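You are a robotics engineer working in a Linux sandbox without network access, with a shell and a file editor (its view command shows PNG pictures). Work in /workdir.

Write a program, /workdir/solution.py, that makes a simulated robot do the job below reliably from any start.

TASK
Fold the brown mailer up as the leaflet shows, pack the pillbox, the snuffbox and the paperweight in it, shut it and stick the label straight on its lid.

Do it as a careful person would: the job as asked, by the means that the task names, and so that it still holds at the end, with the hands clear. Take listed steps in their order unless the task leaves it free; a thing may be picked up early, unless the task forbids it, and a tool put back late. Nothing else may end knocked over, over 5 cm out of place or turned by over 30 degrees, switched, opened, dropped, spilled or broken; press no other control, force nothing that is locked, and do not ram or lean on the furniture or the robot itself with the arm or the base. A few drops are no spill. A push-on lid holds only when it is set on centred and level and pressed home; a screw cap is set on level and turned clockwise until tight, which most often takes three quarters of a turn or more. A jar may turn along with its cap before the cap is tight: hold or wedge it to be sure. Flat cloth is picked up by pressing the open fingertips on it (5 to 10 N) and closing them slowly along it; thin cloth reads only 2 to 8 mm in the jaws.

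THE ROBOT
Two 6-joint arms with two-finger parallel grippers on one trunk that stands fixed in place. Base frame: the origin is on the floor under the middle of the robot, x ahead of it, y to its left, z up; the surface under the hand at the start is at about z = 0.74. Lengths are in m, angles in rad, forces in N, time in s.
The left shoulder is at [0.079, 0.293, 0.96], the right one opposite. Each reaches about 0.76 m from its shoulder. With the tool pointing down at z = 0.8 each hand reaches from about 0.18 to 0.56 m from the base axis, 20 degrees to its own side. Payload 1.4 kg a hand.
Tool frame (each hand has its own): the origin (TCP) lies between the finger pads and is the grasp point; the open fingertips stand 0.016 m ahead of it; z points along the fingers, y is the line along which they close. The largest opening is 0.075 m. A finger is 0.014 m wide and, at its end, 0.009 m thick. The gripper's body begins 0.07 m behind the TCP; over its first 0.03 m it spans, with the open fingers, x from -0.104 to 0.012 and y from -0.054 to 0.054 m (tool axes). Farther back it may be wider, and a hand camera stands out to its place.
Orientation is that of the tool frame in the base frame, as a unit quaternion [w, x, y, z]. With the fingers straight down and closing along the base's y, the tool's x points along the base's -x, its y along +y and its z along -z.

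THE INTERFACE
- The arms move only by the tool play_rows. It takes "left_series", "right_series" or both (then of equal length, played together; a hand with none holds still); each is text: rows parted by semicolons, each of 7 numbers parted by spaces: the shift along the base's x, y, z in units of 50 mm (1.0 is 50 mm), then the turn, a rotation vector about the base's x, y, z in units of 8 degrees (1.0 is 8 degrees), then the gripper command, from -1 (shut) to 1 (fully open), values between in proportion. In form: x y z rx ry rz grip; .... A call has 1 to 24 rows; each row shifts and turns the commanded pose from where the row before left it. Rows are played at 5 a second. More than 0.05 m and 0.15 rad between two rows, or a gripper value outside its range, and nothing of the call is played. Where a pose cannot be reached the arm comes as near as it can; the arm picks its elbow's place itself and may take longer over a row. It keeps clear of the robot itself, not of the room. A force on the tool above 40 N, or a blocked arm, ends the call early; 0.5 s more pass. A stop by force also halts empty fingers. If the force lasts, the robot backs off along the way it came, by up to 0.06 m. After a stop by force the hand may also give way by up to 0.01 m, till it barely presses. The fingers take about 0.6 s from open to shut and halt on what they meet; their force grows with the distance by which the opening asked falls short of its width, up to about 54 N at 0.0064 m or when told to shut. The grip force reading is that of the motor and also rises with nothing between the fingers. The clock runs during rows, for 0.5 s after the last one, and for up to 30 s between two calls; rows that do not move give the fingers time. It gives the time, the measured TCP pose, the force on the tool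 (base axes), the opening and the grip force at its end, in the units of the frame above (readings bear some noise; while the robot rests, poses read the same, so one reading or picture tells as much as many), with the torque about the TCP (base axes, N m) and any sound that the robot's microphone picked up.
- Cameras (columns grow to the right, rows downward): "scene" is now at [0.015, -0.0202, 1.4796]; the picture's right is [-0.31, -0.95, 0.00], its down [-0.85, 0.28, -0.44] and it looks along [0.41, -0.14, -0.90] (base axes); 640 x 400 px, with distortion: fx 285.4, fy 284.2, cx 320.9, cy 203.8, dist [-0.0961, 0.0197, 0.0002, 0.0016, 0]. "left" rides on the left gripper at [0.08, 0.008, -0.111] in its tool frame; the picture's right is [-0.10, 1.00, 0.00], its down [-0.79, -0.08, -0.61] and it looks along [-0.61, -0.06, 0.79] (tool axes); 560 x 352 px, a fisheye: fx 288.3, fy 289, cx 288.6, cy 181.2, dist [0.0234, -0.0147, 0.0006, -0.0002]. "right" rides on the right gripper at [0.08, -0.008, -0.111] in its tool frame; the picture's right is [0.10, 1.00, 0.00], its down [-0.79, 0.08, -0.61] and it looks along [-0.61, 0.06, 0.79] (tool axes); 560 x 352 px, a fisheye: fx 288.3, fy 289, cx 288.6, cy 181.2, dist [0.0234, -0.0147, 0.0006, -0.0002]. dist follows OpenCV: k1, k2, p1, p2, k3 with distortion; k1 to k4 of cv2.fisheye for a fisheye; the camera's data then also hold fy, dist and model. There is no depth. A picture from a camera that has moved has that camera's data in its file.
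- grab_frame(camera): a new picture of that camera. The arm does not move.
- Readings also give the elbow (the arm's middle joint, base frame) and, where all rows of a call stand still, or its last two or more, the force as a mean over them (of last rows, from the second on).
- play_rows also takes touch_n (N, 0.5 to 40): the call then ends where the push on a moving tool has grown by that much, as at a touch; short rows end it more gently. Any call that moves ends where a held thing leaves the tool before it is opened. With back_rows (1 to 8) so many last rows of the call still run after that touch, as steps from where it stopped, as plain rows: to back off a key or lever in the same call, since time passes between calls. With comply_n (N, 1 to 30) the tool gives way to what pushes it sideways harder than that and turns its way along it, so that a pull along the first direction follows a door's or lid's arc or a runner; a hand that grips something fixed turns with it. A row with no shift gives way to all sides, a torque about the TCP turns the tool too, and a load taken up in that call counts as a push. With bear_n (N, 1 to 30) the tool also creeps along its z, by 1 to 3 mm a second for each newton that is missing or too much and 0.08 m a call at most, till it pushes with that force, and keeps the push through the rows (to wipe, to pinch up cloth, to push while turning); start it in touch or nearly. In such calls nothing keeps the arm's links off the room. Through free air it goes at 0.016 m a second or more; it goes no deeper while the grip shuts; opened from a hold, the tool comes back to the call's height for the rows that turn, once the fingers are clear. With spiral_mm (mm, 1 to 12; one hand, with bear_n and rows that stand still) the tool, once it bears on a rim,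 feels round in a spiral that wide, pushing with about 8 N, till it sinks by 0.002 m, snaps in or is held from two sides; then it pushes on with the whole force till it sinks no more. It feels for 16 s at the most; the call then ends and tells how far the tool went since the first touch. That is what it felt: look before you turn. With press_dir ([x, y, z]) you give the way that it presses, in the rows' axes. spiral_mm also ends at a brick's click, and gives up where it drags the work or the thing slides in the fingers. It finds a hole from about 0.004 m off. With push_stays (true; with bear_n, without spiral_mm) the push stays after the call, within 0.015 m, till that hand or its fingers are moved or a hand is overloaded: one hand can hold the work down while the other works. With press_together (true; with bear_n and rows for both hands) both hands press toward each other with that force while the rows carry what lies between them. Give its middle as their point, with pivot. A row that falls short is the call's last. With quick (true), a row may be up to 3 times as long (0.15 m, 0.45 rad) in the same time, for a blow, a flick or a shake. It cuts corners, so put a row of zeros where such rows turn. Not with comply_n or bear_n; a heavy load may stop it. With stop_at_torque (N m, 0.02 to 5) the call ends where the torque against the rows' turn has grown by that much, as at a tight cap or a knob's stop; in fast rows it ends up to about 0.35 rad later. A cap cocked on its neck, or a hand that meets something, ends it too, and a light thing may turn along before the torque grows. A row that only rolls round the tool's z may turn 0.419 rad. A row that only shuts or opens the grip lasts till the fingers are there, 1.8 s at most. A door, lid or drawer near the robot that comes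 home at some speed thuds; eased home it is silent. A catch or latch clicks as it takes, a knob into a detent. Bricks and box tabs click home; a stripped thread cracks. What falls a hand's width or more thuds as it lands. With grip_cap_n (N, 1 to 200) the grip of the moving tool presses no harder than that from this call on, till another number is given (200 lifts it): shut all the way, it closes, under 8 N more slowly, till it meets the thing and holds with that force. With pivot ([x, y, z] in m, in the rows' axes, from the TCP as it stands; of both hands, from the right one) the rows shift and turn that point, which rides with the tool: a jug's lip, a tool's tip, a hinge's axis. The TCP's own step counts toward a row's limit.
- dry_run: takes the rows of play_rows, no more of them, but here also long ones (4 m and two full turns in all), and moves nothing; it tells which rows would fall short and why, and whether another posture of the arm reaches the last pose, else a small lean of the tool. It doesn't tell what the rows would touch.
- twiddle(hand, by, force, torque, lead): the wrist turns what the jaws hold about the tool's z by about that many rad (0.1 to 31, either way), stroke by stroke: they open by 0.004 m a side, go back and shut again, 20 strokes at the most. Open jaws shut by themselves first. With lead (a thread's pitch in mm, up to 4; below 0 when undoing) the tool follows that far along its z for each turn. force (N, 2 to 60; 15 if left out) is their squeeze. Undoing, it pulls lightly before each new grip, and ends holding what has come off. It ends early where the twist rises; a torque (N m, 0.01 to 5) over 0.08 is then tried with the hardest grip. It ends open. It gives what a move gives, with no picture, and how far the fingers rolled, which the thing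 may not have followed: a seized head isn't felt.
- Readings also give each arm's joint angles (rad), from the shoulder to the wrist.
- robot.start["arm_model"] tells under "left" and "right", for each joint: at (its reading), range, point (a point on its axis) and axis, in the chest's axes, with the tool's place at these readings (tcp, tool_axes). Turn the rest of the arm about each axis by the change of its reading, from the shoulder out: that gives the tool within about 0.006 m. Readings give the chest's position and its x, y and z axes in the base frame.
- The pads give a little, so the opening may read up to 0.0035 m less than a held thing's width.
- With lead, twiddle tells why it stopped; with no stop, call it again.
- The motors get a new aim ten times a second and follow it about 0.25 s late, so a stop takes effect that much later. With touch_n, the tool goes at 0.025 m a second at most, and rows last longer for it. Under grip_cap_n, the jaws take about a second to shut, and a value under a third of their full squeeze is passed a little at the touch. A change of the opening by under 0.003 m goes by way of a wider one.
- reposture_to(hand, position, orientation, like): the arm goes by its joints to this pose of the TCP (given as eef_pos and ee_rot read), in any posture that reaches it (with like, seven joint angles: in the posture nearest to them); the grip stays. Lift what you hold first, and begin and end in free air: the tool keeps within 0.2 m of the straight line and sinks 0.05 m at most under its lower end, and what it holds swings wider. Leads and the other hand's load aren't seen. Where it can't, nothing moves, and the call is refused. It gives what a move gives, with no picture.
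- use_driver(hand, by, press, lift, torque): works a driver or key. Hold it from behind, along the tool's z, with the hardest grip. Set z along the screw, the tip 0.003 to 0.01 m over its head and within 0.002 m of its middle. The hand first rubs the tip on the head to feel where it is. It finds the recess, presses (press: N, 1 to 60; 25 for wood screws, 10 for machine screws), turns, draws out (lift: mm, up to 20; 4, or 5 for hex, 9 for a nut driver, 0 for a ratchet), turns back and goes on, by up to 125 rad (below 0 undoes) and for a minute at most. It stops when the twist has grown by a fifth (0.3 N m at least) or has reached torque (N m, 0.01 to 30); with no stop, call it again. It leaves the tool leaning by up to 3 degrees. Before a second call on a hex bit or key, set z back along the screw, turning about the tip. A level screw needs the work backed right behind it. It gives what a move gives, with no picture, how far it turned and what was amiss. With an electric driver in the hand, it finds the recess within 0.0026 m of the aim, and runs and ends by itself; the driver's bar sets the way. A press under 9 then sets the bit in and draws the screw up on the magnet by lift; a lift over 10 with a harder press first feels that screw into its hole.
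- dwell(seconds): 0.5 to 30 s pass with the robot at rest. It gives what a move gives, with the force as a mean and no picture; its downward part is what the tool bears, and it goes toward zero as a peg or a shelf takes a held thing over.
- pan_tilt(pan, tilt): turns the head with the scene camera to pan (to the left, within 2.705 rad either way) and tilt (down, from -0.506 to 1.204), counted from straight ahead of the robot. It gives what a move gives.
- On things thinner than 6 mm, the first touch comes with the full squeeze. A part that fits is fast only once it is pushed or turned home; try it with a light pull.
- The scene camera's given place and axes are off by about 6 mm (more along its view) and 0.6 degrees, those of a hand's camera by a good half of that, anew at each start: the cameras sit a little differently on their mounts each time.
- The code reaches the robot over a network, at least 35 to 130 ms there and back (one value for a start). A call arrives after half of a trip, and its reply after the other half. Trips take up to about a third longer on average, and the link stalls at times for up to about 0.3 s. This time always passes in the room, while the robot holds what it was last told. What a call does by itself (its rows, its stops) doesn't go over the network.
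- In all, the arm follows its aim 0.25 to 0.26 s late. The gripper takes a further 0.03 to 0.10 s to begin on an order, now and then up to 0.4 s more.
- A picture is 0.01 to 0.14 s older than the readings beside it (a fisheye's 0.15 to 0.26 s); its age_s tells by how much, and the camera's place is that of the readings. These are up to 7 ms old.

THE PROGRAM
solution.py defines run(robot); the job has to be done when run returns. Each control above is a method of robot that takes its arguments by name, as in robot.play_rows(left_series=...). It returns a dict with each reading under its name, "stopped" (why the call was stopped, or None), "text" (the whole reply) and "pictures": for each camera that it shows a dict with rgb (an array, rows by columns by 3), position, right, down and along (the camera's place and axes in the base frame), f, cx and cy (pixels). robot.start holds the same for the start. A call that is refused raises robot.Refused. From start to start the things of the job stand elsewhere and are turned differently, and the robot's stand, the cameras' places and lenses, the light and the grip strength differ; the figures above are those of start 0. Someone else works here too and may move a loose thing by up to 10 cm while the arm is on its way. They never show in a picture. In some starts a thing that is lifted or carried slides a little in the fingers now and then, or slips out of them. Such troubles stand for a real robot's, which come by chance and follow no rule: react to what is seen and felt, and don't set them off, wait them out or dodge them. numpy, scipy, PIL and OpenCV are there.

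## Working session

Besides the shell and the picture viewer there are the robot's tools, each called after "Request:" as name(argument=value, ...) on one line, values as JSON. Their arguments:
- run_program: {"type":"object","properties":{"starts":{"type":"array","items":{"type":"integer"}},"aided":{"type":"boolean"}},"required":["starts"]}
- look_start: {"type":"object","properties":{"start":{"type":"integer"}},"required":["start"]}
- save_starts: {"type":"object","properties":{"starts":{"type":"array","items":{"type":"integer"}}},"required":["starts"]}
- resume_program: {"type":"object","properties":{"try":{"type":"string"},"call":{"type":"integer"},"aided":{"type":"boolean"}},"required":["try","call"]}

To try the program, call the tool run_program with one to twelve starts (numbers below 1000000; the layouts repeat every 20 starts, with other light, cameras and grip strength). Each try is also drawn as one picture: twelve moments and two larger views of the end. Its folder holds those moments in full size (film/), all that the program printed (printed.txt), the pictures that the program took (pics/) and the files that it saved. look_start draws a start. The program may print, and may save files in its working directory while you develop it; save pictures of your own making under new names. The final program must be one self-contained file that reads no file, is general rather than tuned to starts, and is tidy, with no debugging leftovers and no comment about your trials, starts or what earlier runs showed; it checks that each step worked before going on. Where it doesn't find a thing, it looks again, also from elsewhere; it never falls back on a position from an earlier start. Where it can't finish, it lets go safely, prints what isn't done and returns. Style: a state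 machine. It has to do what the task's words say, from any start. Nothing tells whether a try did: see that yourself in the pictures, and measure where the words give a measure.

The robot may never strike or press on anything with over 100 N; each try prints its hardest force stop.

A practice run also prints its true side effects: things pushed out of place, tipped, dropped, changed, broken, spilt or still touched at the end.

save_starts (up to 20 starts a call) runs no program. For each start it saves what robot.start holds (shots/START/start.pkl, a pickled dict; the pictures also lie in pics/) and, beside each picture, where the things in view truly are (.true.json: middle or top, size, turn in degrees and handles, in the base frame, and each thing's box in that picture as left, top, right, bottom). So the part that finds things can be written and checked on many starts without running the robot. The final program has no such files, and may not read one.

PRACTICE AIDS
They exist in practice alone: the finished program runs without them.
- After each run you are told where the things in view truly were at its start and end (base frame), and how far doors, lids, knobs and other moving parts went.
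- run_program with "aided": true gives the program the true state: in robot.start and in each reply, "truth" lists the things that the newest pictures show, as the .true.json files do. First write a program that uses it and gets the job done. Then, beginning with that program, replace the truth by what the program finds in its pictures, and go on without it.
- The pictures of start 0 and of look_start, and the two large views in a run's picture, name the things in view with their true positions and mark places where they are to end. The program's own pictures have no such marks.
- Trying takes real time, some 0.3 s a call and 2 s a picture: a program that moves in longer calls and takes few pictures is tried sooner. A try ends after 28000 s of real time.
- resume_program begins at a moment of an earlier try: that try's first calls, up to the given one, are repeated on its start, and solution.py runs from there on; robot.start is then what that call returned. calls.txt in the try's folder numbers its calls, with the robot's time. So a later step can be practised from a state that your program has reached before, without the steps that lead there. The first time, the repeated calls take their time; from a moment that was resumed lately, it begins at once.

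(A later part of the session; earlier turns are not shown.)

```bash
cd /workdir; ls runs/002_start0 runs/002_start0/*/ | head -80; cut -c1-400 runs/002_start0/printed.txt | head -120; head -5 runs/002_start0/calls.txt
```

```text
runs/002_start0:
calls.txt
film
film.png
pics
printed.txt
solution.py

runs/002_start0/film/:
00_0s.png
01_5s.png
02_5s.png
03_11s.png
04_16s.png
05_16s.png
06_22s.png
07_22s.png
08_30s.png
09_31s.png
10_31s.png
11_31s.png

runs/002_start0/pics/:
000_left.json
000_left.png
000_right.json
000_right.png
000_scene.json
000_scene.png
024_right.json
024_right.png
026_right.json
026_right.png
029_right.json
029_right.png
031_right.json
031_right.png
033_right.json
033_right.png
035_right.json
035_right.png
039_scene.json
039_scene.png
['Refused', 'start']
right t 0.8 err [ 0.1 -0.2 -0.1] [0. 0. 0.] F [0.4, 0.0, 0.4] None []
right t 1.6 err [ 0.1 -0.2 -0.1] [0. 0. 0.] F [-0.4, -0.3, 0.5] None []
right t 2.3 err [ 0.1 -0.2  0. ] [0. 0. 0.] F [-0.2, -0.7, 0.1] None []
clock: 2.3
left_eef_pos: [0.3588, 0.1709, 0.9559]
left_ee_rot: [0.007, 0.0, 1.0, -0.001]
left_wrist_force: [-0.2, -0.2, -0.7]
left_mean force: [0.28, -0.19, -0.5]
left_torque: [-0.01, -0.02, -0.01]
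left_finger_gap: 0.075
left_grip_force: 0.4
left_joint angles: [0.361, 0.353, 0.0, 1.503, 1.272, 1.574, 0.361]
left_elbow: [0.1642, 0.2595, 1.2075]
right_eef_pos: [0.3553, -0.1731, 0.9544]
right_ee_rot: [-0.001, 0.001, 1.0, 0.002]
right_wrist_force: [-0.2, -0.7, 0.1]
right_mean force: [-0.25, 0.16, -0.07]
right_torque: [0.02, -0.01, -0.03]
right_finger_gap: 0.075
right_grip_force: 0.0
right_joint angles: [0.356, 0.349, 0.0, 1.515, 1.278, 1.567, 0.358]
right_elbow: [0.1635, -0.2636, 1.2059]
right joints allow a turn about the tool's z of: [1.745, -2.443]
chest position: [-0.0002, 0.0002, 0.9599]
chest axes: [[1.0, 0.0, 0.0], [0.0, 1.0, 0.0], [0.0, 0.0, 1.0]]
head pan, tilt: [-0.319, 1.121]
dict_keys(['stopped', 'text', 'clock', 'left_eef_pos', 'left_ee_rot', 'left_wrist_force', 'left_mean force', 'left_torque', 'left_finger_gap', 'left_grip_force', 'left_joint angles', 'left_elbow', 'right_eef_pos', 'right_ee_rot', 'right_wrist_force', 'right_mean force', 'right_torque', 'right_finger_gap', 'right_grip_force', 'right_joint angles', 'right_elbow', "right joints allow a turn about the
left t 4.5 err [ 2.6  0.9 -1.9] [ 0.23  0.46 -0.11] F [-0.1, -1.5, -1.0] None []
right t 5.5 err [-0.5  1.5 -0.4] [ 0.34 -0.11 -0.11] F [-3.2, -0.5, -0.8] None []
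right t 6.4 err [ 0.6  0.5 -0.3] [0.   0.23 0.  ] F [3.7, 0.2, 0.4] None []
right t 7.4 err [ 0.4 -0.2  1. ] [ 0.34 -0.23  0.  ] F [-1.4, -1.7, -0.5] None []
right t 8.3 err [ 0.4 -1.2  1.4] [ 0.34 -0.23 -0.11] F [-1.4, -0.9, -1.0] None []
right t 9.3 err [ 0.1 -0.4  0.8] [ 0.11  0.11 -0.11] F [2.3, 0.8, -0.1] None []
right t 10.1 err [-1.  -0.2  0.1] [ 0.11  0.11 -0.11] F [-0.7, -0.7, -0.2] None []
right t 10.8 err [-2.1 -0.5  0.1] [ 0.11  0.11 -0.23] F [-1.4, -1.8, 0.2] None []
right t 11.6 err [-2.1  0.1  0.9] [ 0.34 -0.23  0.  ] F [-0.6, -0.7, 0.2] None []
right t 12.4 err [-1.5  0.3 -0.4] [ 0.23 -0.23 -0.11] F [-1.1, -0.4, -0.3] None []
right t 13.1 err [-1.7  1.3  0.5] [ 0.34 -0.34 -0.11] F [-0.9, -1.3, 0.1] None []
right t 13.9 err [-1.7  1.4  1.3] [ 0.23 -0.23 -0.11] F [-0.5, -0.5, 0.5] None []
right t 14.7 err [-0.8  1.9  2.6] [ 0.34 -0.23 -0.11] F [-0.3, 0.5, -0.3] None []
right t 15.4 err [-0.6  2.1  1.6] [ 0.34 -0.23 -0.11] F [0.2, -0.8, 0.5] None []
right t 16.2 err [-0.7  2.   1.7] [ 0.34 -0.23 -0.11] F [-0.3, 0.1, 0.4] None []
right t 16.9 err [-0.7  2.   1.6] [ 0.34 -0.23 -0.11] F [0.1, 1.3, 0.8] None []
right t 19.3 err [-29.2  -6.7   4. ] [ 0.25  3.4  -0.05] F [0.0, 0.6, 0.3] None []
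taken
right t 20.7 err [-26.3  -6.5  -0.1] [-0.3   3.76 -0.2 ] F [2.6, 1.8, 1.1] None []
taken
right t 22.2 err [-26.5  -7.1   2. ] [-0.19  3.65 -0.17] F [-1.6, 0.1, 0.0] None []
taken
right t 23.4 err [-25.7  -6.4   2.7] [0.31 3.74 0.15] F [1.9, 0.1, 0.1] None []
right t 24.8 err [-28.   -9.4   6.9] [0.21 3.23 0.35] F [-2.5, -1.1, -0.7] None []
right t 26.4 err [-25.8 -10.2   5.8] [0.32 3.08 0.4 ] F [-4.3, -2.3, -1.5] None []
right t 30.2 err [-25.4  -8.2   2.5] [ 0.11  2.98 -0.23] F [-1.8, 1.0, -0.2] None []
taken
[{'name': 'brown mailer', 'centre': [0.33, -0.073, 0.741], 'size': [0.196, 0.103, 0.003], 'yaw': -83.0, 'tilt': 0, 'foot_top_z': [0.74, 0.743]}, {'name': 'pillbox', 'centre': [0.241, 0.11, 0.751], 'size': [0.04, 0.04, 0.022], 'yaw': -53.0, 'tilt': 0, 'foot_top_z': [0.74, 0.762]}, {'name': 'brown mailer inside', 'top': [0.333, -0.073, 0.743], 'size': [0.152, 0.076], 'yaw': -83.0}, {'name': 'snuffbo
1 0.8 s play_rows
2 1.6 s play_rows
3 2.3 s play_rows
4 4.5 s play_rows
5 5.5 s play_rows
```

View /workdir/runs/002_start0/film.png

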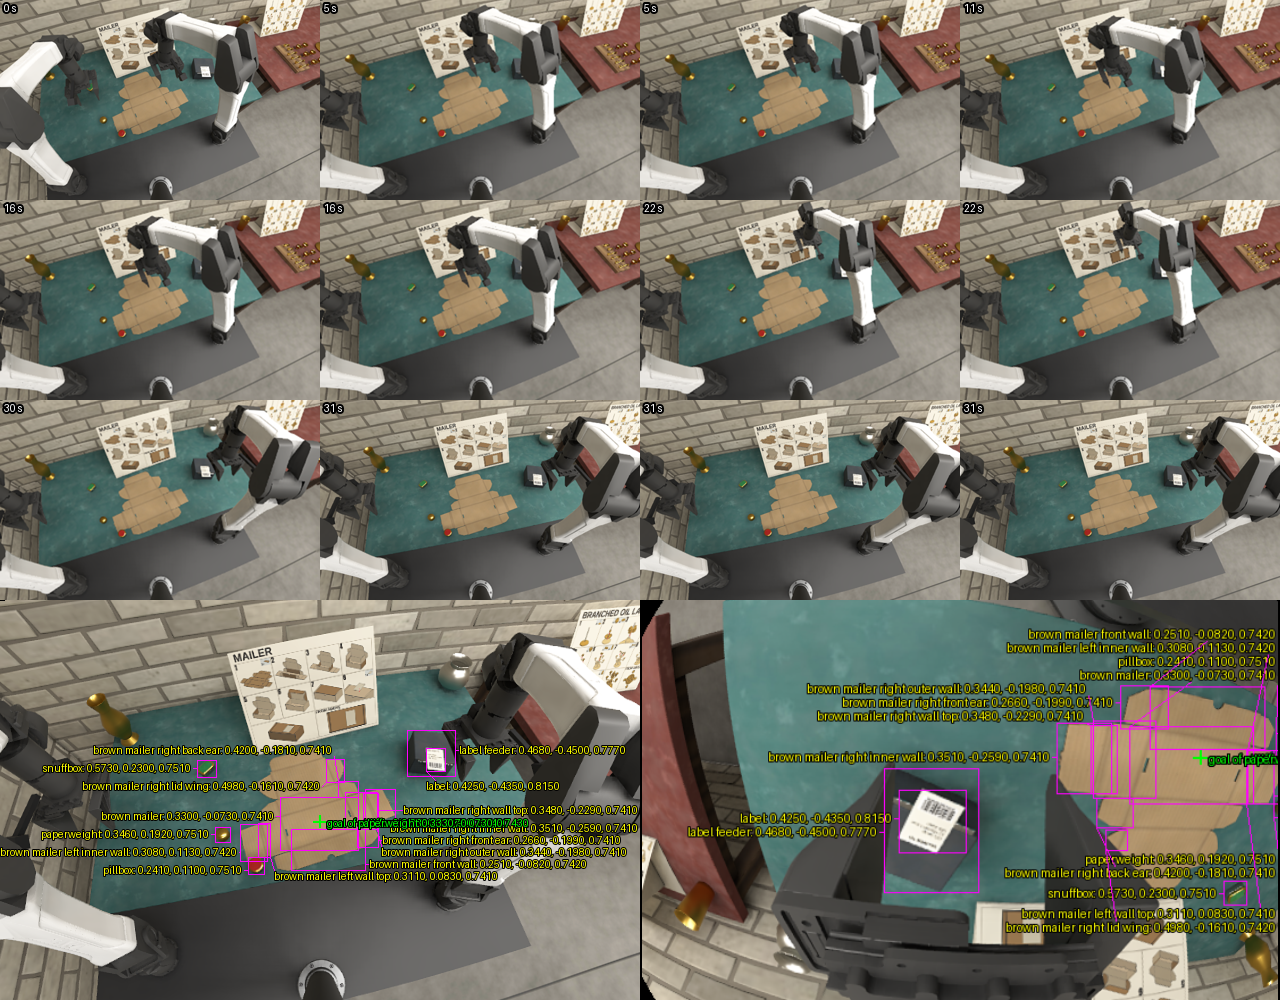

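```bash
cd /workdir; python3 -c "
from PIL import Image
W=Image.new('RGB',(1680,1584))
for i,n in enumerate(['024','026','029','031','033','035']):
    im=Image.open(f'runs/002_start0/pics/{n}_right.png').rotate(180).resize((840,528),Image.LANCZOS)
    W.paste(im,((i%2)*840,(i//2)*528))
W.save('v/a.png')
"; grep -n "left_eef_pos" -B2 runs/002_start0/printed.txt | head
```

```text
4-right t 2.3 err [ 0.1 -0.2  0. ] [0. 0. 0.] F [-0.2, -0.7, 0.1] None []
5-clock: 2.3
6:left_eef_pos: [0.3588, 0.1709, 0.9559]
--
26-chest axes: [[1.0, 0.0, 0.0], [0.0, 1.0, 0.0], [0.0, 0.0, 1.0]]
27-head pan, tilt: [-0.319, 1.121]
28:dict_keys(['stopped', 'text', 'clock', 'left_eef_pos', 'left_ee_rot', 'left_wrist_force', 'left_mean force', 'left_torque', 'left_finger_gap', 'left_grip_force', 'left_joint angles', 'left_elbow', 'right_eef_pos', 'right_ee_rot', 'right_wrist_force', 'right_mean force', 'right_torque', 'right_finger_gap', 'right_grip_force', 'right_joint angles', 'right_elbow', "right joints allow a turn about the tool's z of", 'chest position', 'chest axes', 'head pan, tilt', 'truth', 'pictures'])
```

View /workdir/v/a.png

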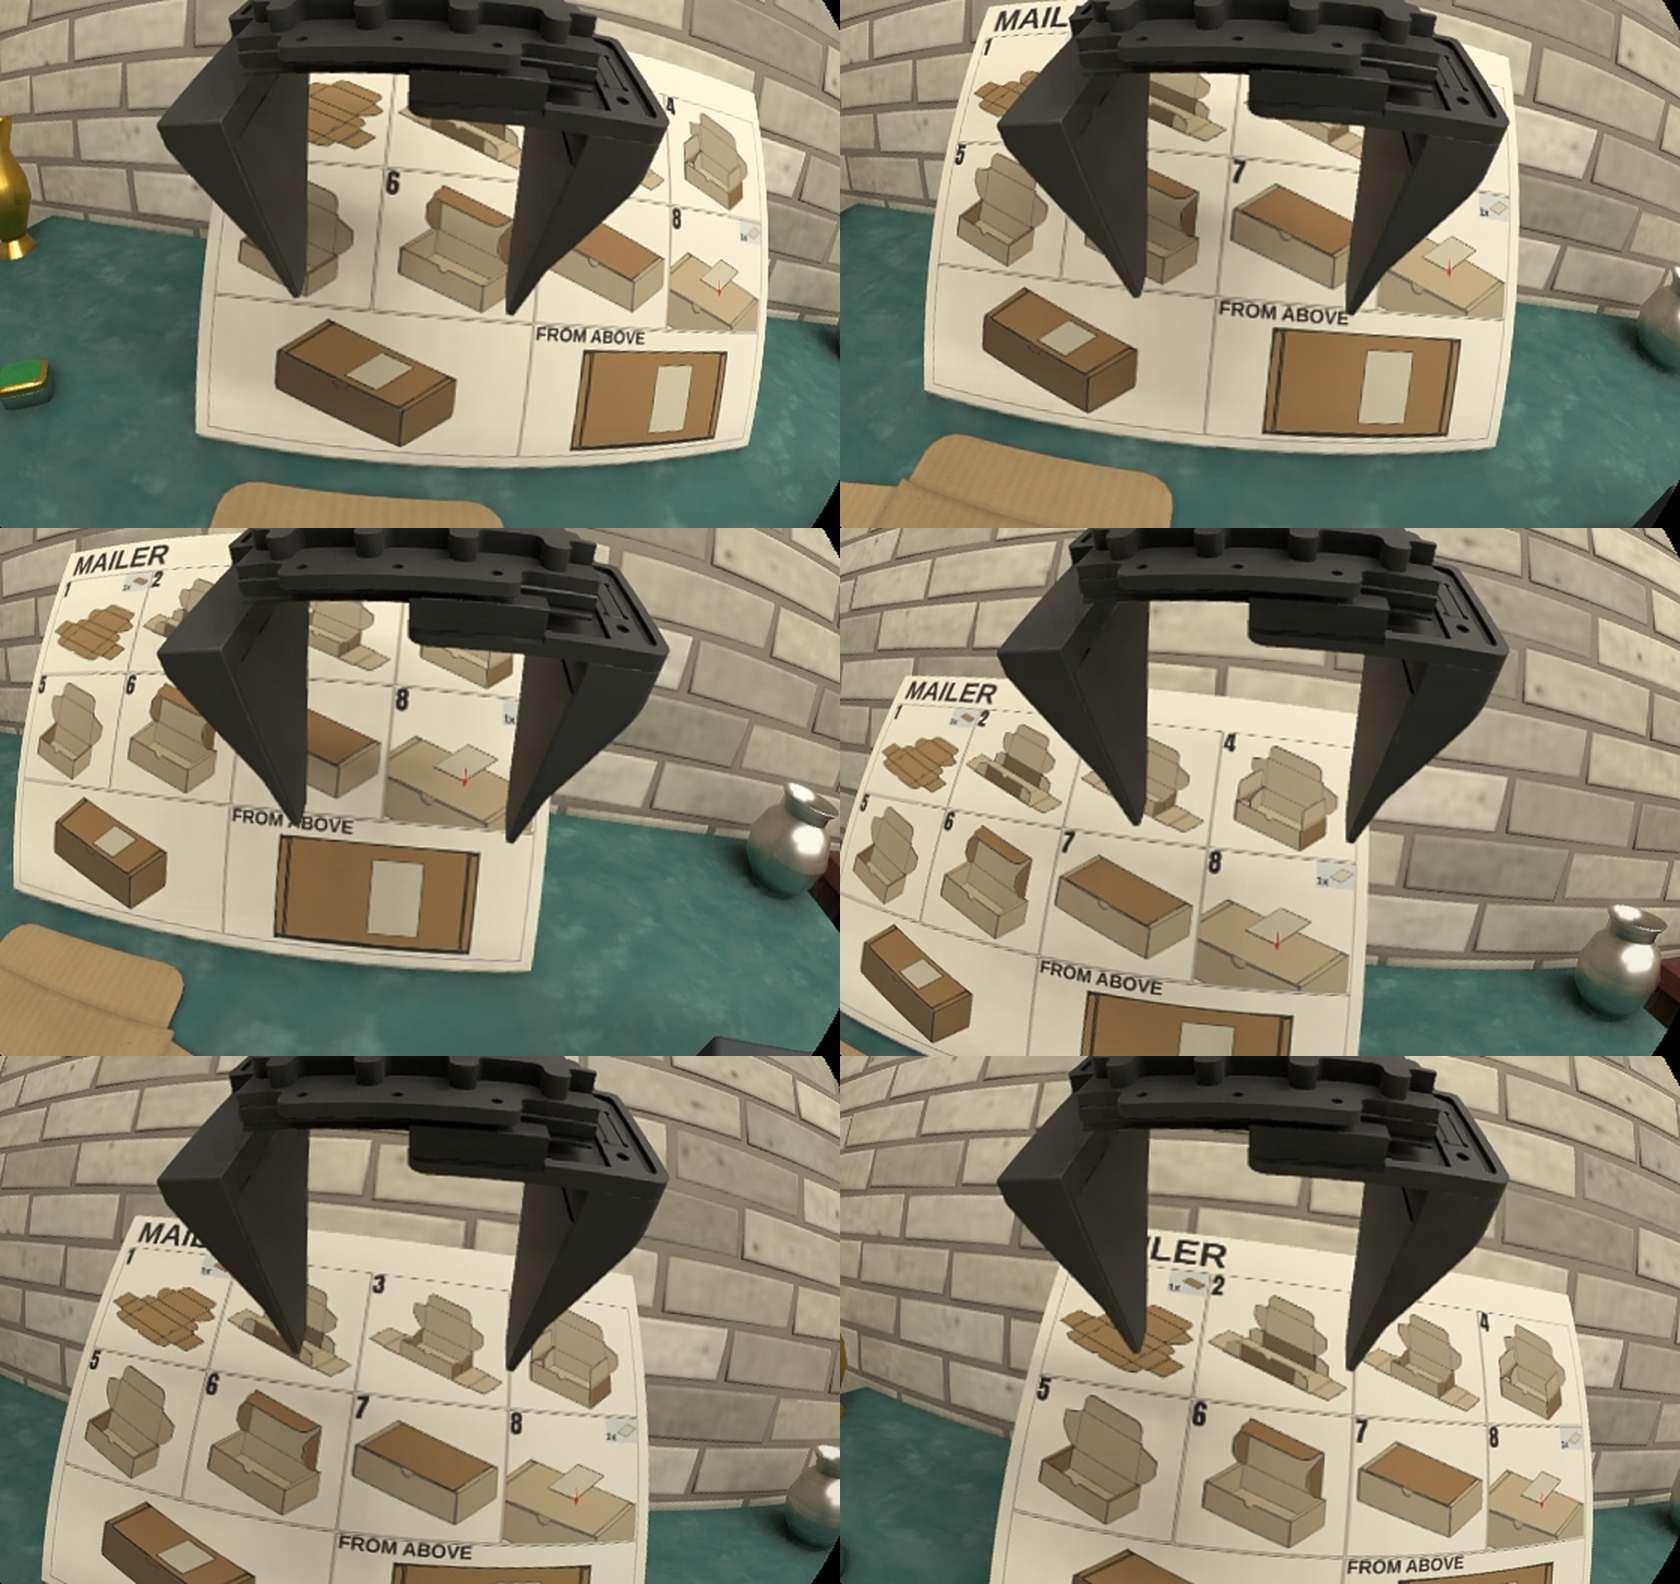

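```bash
mkdir -p /workdir/src /workdir/dev; cd /workdir
cat > dev/kin0.py <<'EOF'
import numpy as np, pickle, time
from scipy.spatial.transform import Rotation as Rot
def q2R(q): return Rot.from_quat([q[1],q[2],q[3],q[0]]).as_matrix()
DOWN=np.array([[-1,0,0],[0,1,0],[0,0,-1.]])
def rot(v): return Rot.from_rotvec(v).as_matrix()
def rv(R): return Rot.from_matrix(R).as_rotvec()
J=[0,1,3,4,5,6]
class Kin:
    def __init__(s,m,chest=(0,0,0.96)):
        s.q0=np.array(m['at'])[J]; s.lim=np.array(m['range'])[J]
        s.pt=np.array(m['point'])[J]+chest; s.ax=np.array(m['axis'])[J]; s.ax/=np.linalg.norm(s.ax,axis=1)[:,None]
        s.p0=np.array(m['tcp'])+chest; s.R0=Rot.from_matrix(np.array(m['tool_axes']).T).as_matrix()
    def fk(s,q,full=False):
        R=np.eye(3);t=np.zeros(3);P=[];A=[]
        for i in range(6):
            P.append(R@s.pt[i]+t);A.append(R@s.ax[i])
            Ri=rot(s.ax[i]*(q[i]-s.q0[i])); t=t+R@(s.pt[i]-Ri@s.pt[i]); R=R@Ri
        p=R@s.p0+t
        return (p,R@s.R0,np.array(P),np.array(A)) if full else (p,R@s.R0)
    def ik(s,p,R,q):
        q=np.array(q,float)
        for it in range(60):
            p1,R1,P,A=s.fk(q,True)
            e=np.r_[p-p1,0.2*rv(R@R1.T)]
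            if np.linalg.norm(e)<1e-5: break
            Jm=np.r_[np.cross(A,p1-P).T,0.2*A.T]
            d=np.linalg.solve(Jm.T@Jm+1e-5*np.eye(6),Jm.T@e)
            d*=min(1,0.3/np.abs(d).max())
            q=np.clip(q+d,s.lim[:,0]+0.03,s.lim[:,1]-0.03)
        return q,np.linalg.norm(e)
def txt(rows): return '; '.join(' '.join('%.5f'%v for v in r) for r in rows)
EOF
cat dev/kin0.py > solution.py; cat >> solution.py <<'EOF'
def run(robot):
    s=robot.start
    K={h:Kin(s['arm_model'][h]) for h in('left','right')}
    cmd={h:(np.array(s[h+'_eef_pos']),q2R(s[h+'_ee_rot'])) for h in K}
    Q={h:K[h].q0 for h in K}
    log=[]
    def plan(h,p,R):
        q1,e=K[h].ik(np.array(p),R,Q[h])
        if e>1e-4: return None
        n=int(np.ceil(np.abs(q1-Q[h]).max()/0.06))+1
        rows=[];pp,RR=cmd[h]
        for t in np.linspace(0,1,n+1)[1:]:
            p1,R1=K[h].fk(Q[h]+t*(q1-Q[h]))
            if p1[2]<0.80: return None
            rows.append((p1-pp,rv(R1@RR.T)));pp,RR=p1,R1
        if max(np.linalg.norm(r[0]) for r in rows)>0.049 or max(np.linalg.norm(r[1]) for r in rows)>0.149: return None
        return rows,q1
    def go(h,p,R,g=1):
        pl=plan(h,p,R)
        if pl is None: return None
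        rows=[list(a/0.05)+list(np.degrees(b)/8)+[g] for a,b in pl[0]]
        for i in range(0,len(rows),24):
            r=robot.play_rows(**{h+'_series':txt(rows[i:i+24])})
            if r['stopped'] or 'short' in r['text']: print(r['stopped'],r['text'][:300])
        cmd[h]=(np.array(p),R);Q[h]=pl[1]
        return r
    def snap(h,cam=None):
        r=robot.play_rows(**{h+'_series':'0 0 0 0 0 0 %f'%G[h]})
        f=robot.grab_frame(camera=cam or h)
        log.append(dict(h=h,cam=cam or h,r={k:v for k,v in r.items() if k not in('pictures','truth')},pic=f['pictures'][cam or h],truth=f.get('truth'),cmd=dict(cmd)))
    G={'left':1,'right':1}
    T={t['name']:t for t in s['truth']}
    c=np.array(T['brown mailer']['centre'])
    park={'left':[0.22,0.42,0.98],'right':[0.22,-0.42,0.98]}
    go('left',park['left'],DOWN);go('right',park['right'],DOWN)
    f=robot.grab_frame(camera='scene')
    log.append(dict(h=None,cam='scene',pic=f['pictures']['scene'],truth=f.get('truth')))
    rng=np.random.default_rng(1)
    for h,sg in(('right',-1),('left',1)):
        n=0
        for it in range(2000):
            if n>=26: break
            yaw=rng.uniform(-100,100); pitch=rng.uniform(-35,35); roll=rng.uniform(-35,35)
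            R=Rot.from_euler('ZYX',[yaw,pitch,roll],degrees=True).as_matrix()@DOWN
            look=R@np.array([-0.68,0,0.73]) 
            look=R@np.array([-0.45,0,0.89])
            tgt=c+np.r_[rng.uniform(-0.04,0.12),rng.uniform(-0.08,0.08),0]
            d=rng.uniform(0.22,0.36)
            p=tgt-look*d-R@np.array([0.08,0,-0.111])
            if look[2]>-0.6 or p[2]<0.81 or p[0]<0.2: continue
            if min((p+R@np.array(b))[2] for b in ([-0.104,0.06,-0.07],[-0.104,-0.06,-0.07],[0.1,0,-0.1]))<0.82: continue
            if go(h,p,R) is None: continue
            snap(h); n+=1
        go(h,park[h],DOWN) or print('nopark')
    pickle.dump(dict(log=log,start={k:v for k,v in s.items() if k!='pictures'}),open('log.pkl','wb'))
EOF
```

```text
(no output)
```

Request:
run_program(starts=[0,7], aided=true)

```text
start 0: the program ran to its end; ended at 335 s after 181 calls; force stops 0; side effects: none; picture: runs/003_start0/film.png
truly, at the start (base frame, m): brown mailer middle [0.33, -0.073, 0.741], turned -83.0 degrees; pillbox middle [0.241, 0.11, 0.751], turned -53.0 degrees; brown mailer inside top [0.333, -0.073, 0.743], turned -83.0 degrees; snuffbox middle [0.573, 0.23, 0.751], turned 42.0 degrees; paperweight middle [0.346, 0.192, 0.751], turned 153.0 degrees; label middle [0.425, -0.435, 0.815], turned -109.0 degrees; brown mailer right outer wall middle [0.344, -0.198, 0.741], turned to -0.0 degrees (shut 90.0, open 0.0); brown mailer right wall top middle [0.348, -0.229, 0.741], turned to -0.0 degrees (shut 90.0, open 0.0); brown mailer right back ear middle [0.42, -0.181, 0.741], turned to 0.0 degrees (shut 90.0, open 0.0); brown mailer right inner wall middle [0.351, -0.259, 0.741], turned to -0.0 degrees (shut 90.0, open 0.0);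 brown mailer left inner wall middle [0.308, 0.113, 0.742], turned to 0.0 degrees (shut 90.0, open 0.0); brown mailer right front ear middle [0.266, -0.199, 0.741], turned to -0.0 degrees (shut 90.0, open 0.0); brown mailer left wall top middle [0.311, 0.083, 0.741], turned to -0.0 degrees (shut 90.0, open 0.0); brown mailer back wall middle [0.408, -0.064, 0.741], turned to 0.0 degrees (shut 90.0, open 0.0); brown mailer left back ear middle [0.393, 0.052, 0.741], turned to 0.0 degrees (shut 90.0, open 0.0); brown mailer left outer wall middle [0.315, 0.052, 0.741], turned to -0.0 degrees (shut 90.0, open 0.0)
truly, at the end (base frame, m): brown mailer middle [0.33, -0.073, 0.741], turned -83.0 degrees; pillbox middle [0.241, 0.11, 0.751], turned -53.0 degrees; brown mailer inside top [0.333, -0.073, 0.743], turned -83.0 degrees; snuffbox middle [0.573, 0.23, 0.751], turned 42.0 degrees; paperweight middle [0.346, 0.192, 0.751], turned 153.0 degrees; label middle [0.425, -0.435, 0.815], turned -109.0 degrees; brown mailer right inner wall middle [0.351, -0.259, 0.741], turned to -0.0 degrees (shut 90.0, open 0.0); label feeder middle [0.468, -0.45, 0.777], turned -109.0 degrees; brown mailer right front ear middle [0.266, -0.199, 0.741], turned to -0.0 degrees (shut 90.0, open 0.0); brown mailer right wall top middle [0.348, -0.229, 0.741], turned to -0.0 degrees (shut 90.0, open 0.0); brown mailer right outer wall middle [0.344, -0.198, 0.741], turned to -0.0 degrees (shut 90.0, open 0.0); brown mailer left inner wall middle [0.308, 0.113, 0.742], turned to 0.0 degrees (shut 90.0, open 0.0); brown mailer right back ear middle [0.42, -0.181, 0.741], turned to 0.0 degrees (shut 90.0, open 0.0); brown mailer left wall top middle [0.311, 0.083, 0.741], turned to -0.0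 degrees (shut 90.0, open 0.0); brown mailer front wall middle [0.251, -0.082, 0.742], turned to 0.0 degrees (shut 90.0, open 0.0); brown mailer left outer wall middle [0.315, 0.052, 0.741], turned to -0.0 degrees (shut 90.0, open 0.0)
truly, parts that move: brown mailer right outer wall turns from 90 (shut) to 0 (open) degrees: -0 at the start, -0 to -0 on the way, -0 at the end; brown mailer right wall top turns from 90 (shut) to 0 (open) degrees: -0 at the start, -0 to -0 on the way, -0 at the end; brown mailer right back ear turns from 90 (shut) to 0 (open) degrees: 0 at the start, 0 to 0 on the way, 0 at the end; brown mailer right inner wall turns from 90 (shut) to 0 (open) degrees: -0 at the start, -0 to -0 on the way, -0 at the end; brown mailer left inner wall turns from 90 (shut) to 0 (open) degrees: 0 at the start, 0 to 0 on the way, 0 at the end; brown mailer right front ear turns from 90 (shut) to 0 (open) degrees: -0 at the start, -0 to -0 on the way, -0 at the end; brown mailer left wall top turns from 90 (shut) to 0 (open) degrees: -0 at the start, -0 to -0 on the way, -0 at the end; brown mailer back wall turns from 90 (shut) to 0 (open) degrees: 0 at the start, 0 to 0 on the way, 0 at the end

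start 7: the program ran to its end; ended at 353 s after 186 calls; force stops 0; side effects: none; picture: runs/003_start7/film.png
truly, at the start (base frame, m): brown mailer middle [0.3, -0.03, 0.741], turned -94.0 degrees; pillbox middle [0.383, 0.213, 0.751], turned -12.0 degrees; brown mailer inside top [0.304, -0.03, 0.743], turned -94.0 degrees; snuffbox middle [0.431, 0.354, 0.751], turned -105.0 degrees; paperweight middle [0.268, 0.238, 0.751], turned 43.0 degrees; label middle [0.389, -0.351, 0.815], turned -97.0 degrees; brown mailer left inner wall middle [0.313, 0.157, 0.741], turned to -0.0 degrees (shut 90.0, open 0.0); brown mailer left wall top middle [0.311, 0.127, 0.741], turned to -0.0 degrees (shut 90.0, open 0.0); brown mailer back wall middle [0.379, -0.035, 0.741], turned to -0.0 degrees (shut 90.0, open 0.0); brown mailer right back ear middle [0.368, -0.152, 0.741], turned to 0.0 degrees (shut 90.0, open 0.0); brown mailer right outer wall middle [0.29, -0.155, 0.741], turned to -0.0 degrees (shut 90.0, open 0.0); brown mailer left outer wall middle [0.309, 0.096, 0.741], turned to -0.0 degrees (shut 90.0, open 0.0); brown mailer left back ear middle [0.386, 0.082, 0.741], turned to 0.0 degrees (shut 90.0, open 0.0); brown mailer right wall top middle [0.288, -0.186, 0.741], turned to -0.0 degrees (shut 90.0, open 0.0); brown mailer front wall middle [0.221, -0.024, 0.741], turned to 0.0 degrees (shut 90.0, open 0.0); brown mailer right front ear middle [0.214, -0.141, 0.741], turned to -0.0 degrees (shut 90.0, open 0.0)
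truly, at the end (base frame, m): brown mailer middle [0.3, -0.03, 0.741], turned -94.0 degrees; pillbox middle [0.383, 0.213, 0.751], turned -12.0 degrees; brown mailer inside top [0.304, -0.03, 0.743], turned -94.0 degrees; snuffbox middle [0.431, 0.354, 0.751], turned -105.0 degrees; paperweight middle [0.268, 0.238, 0.751], turned 43.0 degrees; label middle [0.389, -0.351, 0.815], turned -97.0 degrees; label feeder middle [0.434, -0.356, 0.777], turned -97.0 degrees; brown mailer right inner wall middle [0.286, -0.216, 0.741], turned to 0.0 degrees (shut 90.0, open 0.0); brown mailer right wall top middle [0.288, -0.186, 0.741], turned to -0.0 degrees (shut 90.0, open 0.0); brown mailer right outer wall middle [0.29, -0.155, 0.741], turned to -0.0 degrees (shut 90.0, open 0.0); brown mailer right front ear middle [0.214, -0.141, 0.741], turned to -0.0 degrees (shut 90.0, open 0.0); brown mailer left inner wall middle [0.313, 0.157, 0.741], turned to -0.0 degrees (shut 90.0, open 0.0); brown mailer right back ear middle [0.368, -0.152, 0.741], turned to 0.0 degrees (shut 90.0, open 0.0); brown mailer left wall top middle [0.311, 0.127, 0.741], turned to -0.0 degrees (shut 90.0, open 0.0); brown mailer left front ear middle [0.231, 0.093, 0.741], turned to -0.0 degrees (shut 90.0, open 0.0); brown mailer right lid wing middle [0.448, -0.148, 0.741], turned to 0.0 degrees (shut 90.0, open 0.0)
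truly, parts that move: brown mailer left inner wall turns from 90 (shut) to 0 (open) degrees: -0 at the start, -0 to -0 on the way, -0 at the end; brown mailer left wall top turns from 90 (shut) to 0 (open) degrees: -0 at the start, -0 to -0 on the way, -0 at the end; brown mailer back wall turns from 90 (shut) to 0 (open) degrees: -0 at the start, -0 to -0 on the way, -0 at the end; brown mailer right back ear turns from 90 (shut) to 0 (open) degrees: 0 at the start, 0 to 0 on the way, 0 at the end; brown mailer right outer wall turns from 90 (shut) to 0 (open) degrees: -0 at the start, -0 to -0 on the way, -0 at the end; brown mailer left outer wall turns from 90 (shut) to 0 (open) degrees: -0 at the start, -0 to -0 on the way, -0 at the end; brown mailer left back ear turns from 90 (shut) to 0 (open) degrees: 0 at the start, 0 to 0 on the way, 0 at the end; brown mailer right wall top turns from 90 (shut) to 0 (open) degrees: -0 at the start, -0 to -0 on the way, -0 at the end
None clock: 129.1
left_eef_pos: [0.2203, 0.4216, 0.9798]
left_ee_rot: [-0.001, 0.001, 1.0, 0.002]
left_wrist_force: [-0.3, 0.4, 0.2]
left_torque: [-0.02, -0.05, 0.03]
left_finger_gap: 0.0751
left_grip_force: 0.0
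left_joint angles: [-0.534, -0.133, 0.0, 1.95, 1.325, 1.574, -0.536]
left_elbow: [0.0471, 0.2
None clock: 147.9
left_eef_pos: [0.2202, 0.4215, 0.9799]
left_ee_rot: [-0.001, 0.001, 1.0, 0.002]
left_wrist_force: [0.6, 0.0, -0.1]
left_torque: [0.03, 0.0, 0.01]
left_finger_gap: 0.0751
left_grip_force: 0.1
left_joint angles: [-0.534, -0.133, 0.0, 1.95, 1.325, 1.574, -0.536]
left_elbow: [0.0471, 0.2942
None clock: 160.9
left_eef_pos: [0.2202, 0.4215, 0.9799]
left_ee_rot: [-0.001, 0.001, 1.0, 0.002]
left_wrist_force: [-0.1, -0.5, -0.1]
left_torque: [0.02, 0.0, 0.0]
left_finger_gap: 0.0751
left_grip_force: 0.1
left_joint angles: [-0.534, -0.133, 0.0, 1.95, 1.325, 1.574, -0.536]
left_elbow: [0.0471, 0.294
None clock: 162.9
left_eef_pos: [0.2202, 0.4215, 0.9799]
left_ee_rot: [-0.001, 0.001, 1.0, 0.002]
left_wrist_force: [0.1, 1.0, 0.0]
left_torque: [0.05, 0.0, -0.03]
left_finger_gap: 0.0751
left_grip_force: 0.0
left_joint angles: [-0.534, -0.133, 0.0, 1.95, 1.325, 1.574, -0.536]
left_elbow: [0.0471, 0.2942
None clock: 164.7
left_eef_pos: [0.2202, 0.4215, 0.9799]
left_ee_rot: [-0.001, 0.001, 1.0, 0.002]
left_wrist_force: [0.0, -0.3, 0.6]
left_torque: [0.02, -0.03, 0.01]
left_finger_gap: 0.0751
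left_grip_force: 0.1
left_joint angles: [-0.534, -0.133, 0.0, 1.95, 1.325, 1.574, -0.536]
left_elbow: [0.0471, 0.29
None clock: 166.9
left_eef_pos: [0.2202, 0.4215, 0.9799]
left_ee_rot: [-0.001, 0.001, 1.0, 0.002]
left_wrist_force: [-0.4, 0.8, -0.6]
left_torque: [0.0, -0.02, 0.01]
left_finger_gap: 0.0751
left_grip_force: 0.0
left_joint angles: [-0.534, -0.133, 0.0, 1.95, 1.325, 1.574, -0.536]
left_elbow: [0.0471, 0.29
None clock: 187.3
left_eef_pos: [0.2203, 0.4213, 0.9799]
left_ee_rot: [-0.001, 0.001, 1.0, 0.002]
left_wrist_force: [0.3, -0.3, 0.8]
left_torque: [0.02, -0.01, -0.02]
left_finger_gap: 0.0751
left_grip_force: 0.0
left_joint angles: [-0.534, -0.133, 0.0, 1.95, 1.325, 1.574, -0.536]
left_elbow: [0.0471, 0.2
```

```bash
cd /workdir; python3 -c "
import pickle,numpy as np
from PIL import Image
for run in ('003_start0','003_start7'):
  L=pickle.load(open(f'runs/{run}/log.pkl','rb'))['log']
  print(len(L))
  for l in L[1:]:
    h=l['h']
    e=(np.array(l['r'][h+'_eef_pos'])-l['cmd'][h][0])*1000
    print(np.round(np.linalg.norm(e)).astype(int),end=' ')
  print()
L=pickle.load(open('runs/003_start0/log.pkl','rb'))['log']
W=Image.new('RGB',(1680,1408))
for i,l in enumerate(L[1:13]):
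    W.paste(Image.fromarray(l['pic']['rgb']),((i%3)*560,(i//3)*352))
W.save('v/a.png')
"; grep -c . runs/003_start0/printed.txt; cat runs/003_start0/calls.txt | sed -n 1,30p | tr '\n' ','
```

```text
53
3 1 2 2 3 3 3 4 2 2 1 3 4 2 5 5 3 1 4 3 4 4 4 4 0 3 2 3 1 2 17 3 3 5 2 3 1 4 4 3 2 2 2 2 4 2 4 1 4 2 1 1 
53
2 1 2 3 2 3 1 2 2 1 1 1 1 3 3 13 12 18 9 16 166 137 73 76 75 75 1 3 2 3 2 2 3 4 3 2 1 2 2 3 1 3 2 2 2 2 2 3 2 3 2 1 
0
1 3.8 s play_rows,2 7.6 s play_rows,3 7.7 s grab_frame,4 12.8 s play_rows,5 13.6 s play_rows,6 13.7 s grab_frame,7 16.5 s play_rows,8 17.3 s play_rows,9 17.3 s grab_frame,10 21.6 s play_rows,11 22.3 s play_rows,12 22.4 s grab_frame,13 27.8 s play_rows,14 28.9 s play_rows,15 29.7 s play_rows,16 29.7 s grab_frame,17 31.7 s play_rows,18 32.5 s play_rows,19 32.5 s grab_frame,20 37.9 s play_rows,21 40.9 s play_rows,22 41.7 s play_rows,23 41.7 s grab_frame,24 45.9 s play_rows,25 46.7 s play_rows,26 46.8 s grab_frame,27 52.1 s play_rows,28 53.7 s play_rows,29 54.5 s play_rows,30 54.5 s grab_frame,
```

View /workdir/v/a.png

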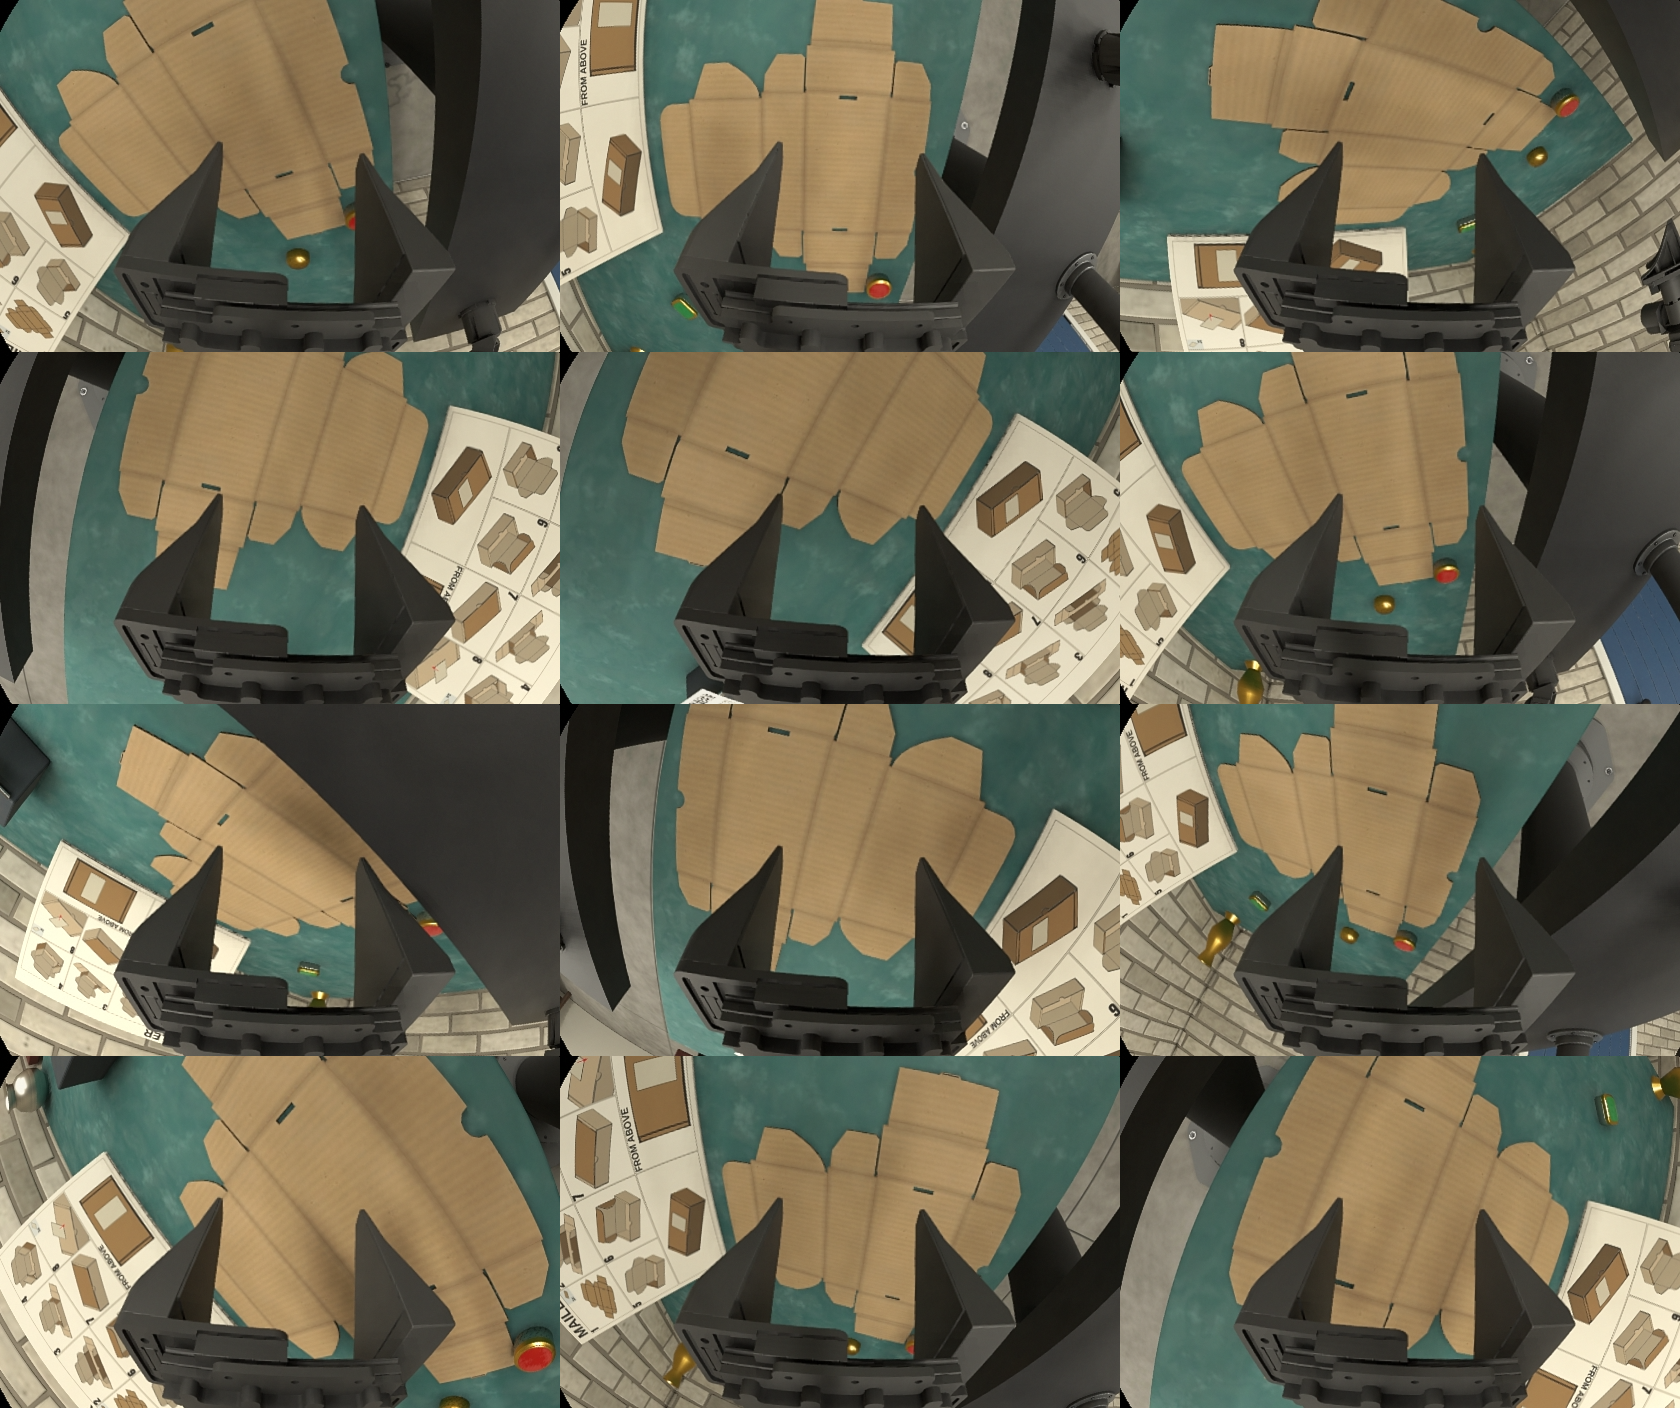

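```bash
cd /workdir; cat > dev/camx.py <<'EOF'
import numpy as np, cv2
def proj_cam(pic,X):
    X=np.asarray(X,float); d=pic['dist']
    if pic['model']=='fisheye':
        r=np.hypot(X[...,0],X[...,1])+1e-12; th=np.arctan2(r,X[...,2]); t2=th*th
        s=th*(1+t2*(d[0]+t2*(d[1]+t2*(d[2]+t2*d[3]))))/r
        x,y=X[...,0]*s,X[...,1]*s
    else:
        z=np.maximum(X[...,2],1e-3); a,b=X[...,0]/z,X[...,1]/z; r2=np.minimum(a*a+b*b,4)
        k=1+r2*(d[0]+r2*(d[1]+r2*d[4]))
        x=a*k+2*d[2]*a*b+d[3]*(r2+2*a*a); y=b*k+d[2]*(r2+2*b*b)+2*d[3]*a*b
    return np.stack([pic['f']*x+pic['cx'],pic['fy']*y+pic['cy']],-1)
def campose(pic):
    R=np.array([pic['right'],pic['down'],pic['along']]).T
    U,_,V=np.linalg.svd(R)
    return np.array(pic['position']),U@V
def proj(pic,P,pose=None):
    p,R=pose or campose(pic)
    return proj_cam(pic,(np.asarray(P)-p)@R)
def rectify(pic,c,yaw,pose=None,res=0.0005,ur=(-0.13,0.28),vr=(-0.24,0.24),z=0.743):
    u=np.arange(ur[1],ur[0],-res);v=np.arange(vr[1],vr[0],-res)
    V,U=np.meshgrid(v,u)
    P=np.stack([c[0]+U*np.cos(yaw)-V*np.sin(yaw),c[1]+U*np.sin(yaw)+V*np.cos(yaw),U*0+z],-1)
    m=proj(pic,P,pose).astype(np.float32)
    return cv2.remap(pic['rgb'],m[...,0],m[...,1],cv2.INTER_CUBIC)
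EOF
python3 -c "
import sys; sys.path.insert(0,'dev')
from camx import *
import pickle
from PIL import Image
L=pickle.load(open('runs/003_start0/log.pkl','rb'))['log']
a=rectify(L[0]['pic'],(0.33,-0.073),np.radians(7))
b=rectify(L[2]['pic'],(0.33,-0.073),np.radians(7))
im=np.hstack([a,b]).copy()
for k in range(2):
  for u in np.arange(-0.1,0.28,0.05): cv2.line(im,(0,int((0.28-u)/0.0005)),(1920,int((0.28-u)/0.0005)),(255,255,0),1)
  for v in np.arange(-0.2,0.24,0.05): cv2.line(im,(k*960+int((0.24-v)/0.0005),0),(k*960+int((0.24-v)/0.0005),820),(255,255,0),1)
Image.fromarray(im).save('v/a.png')
"
```

```text
(no output)
```

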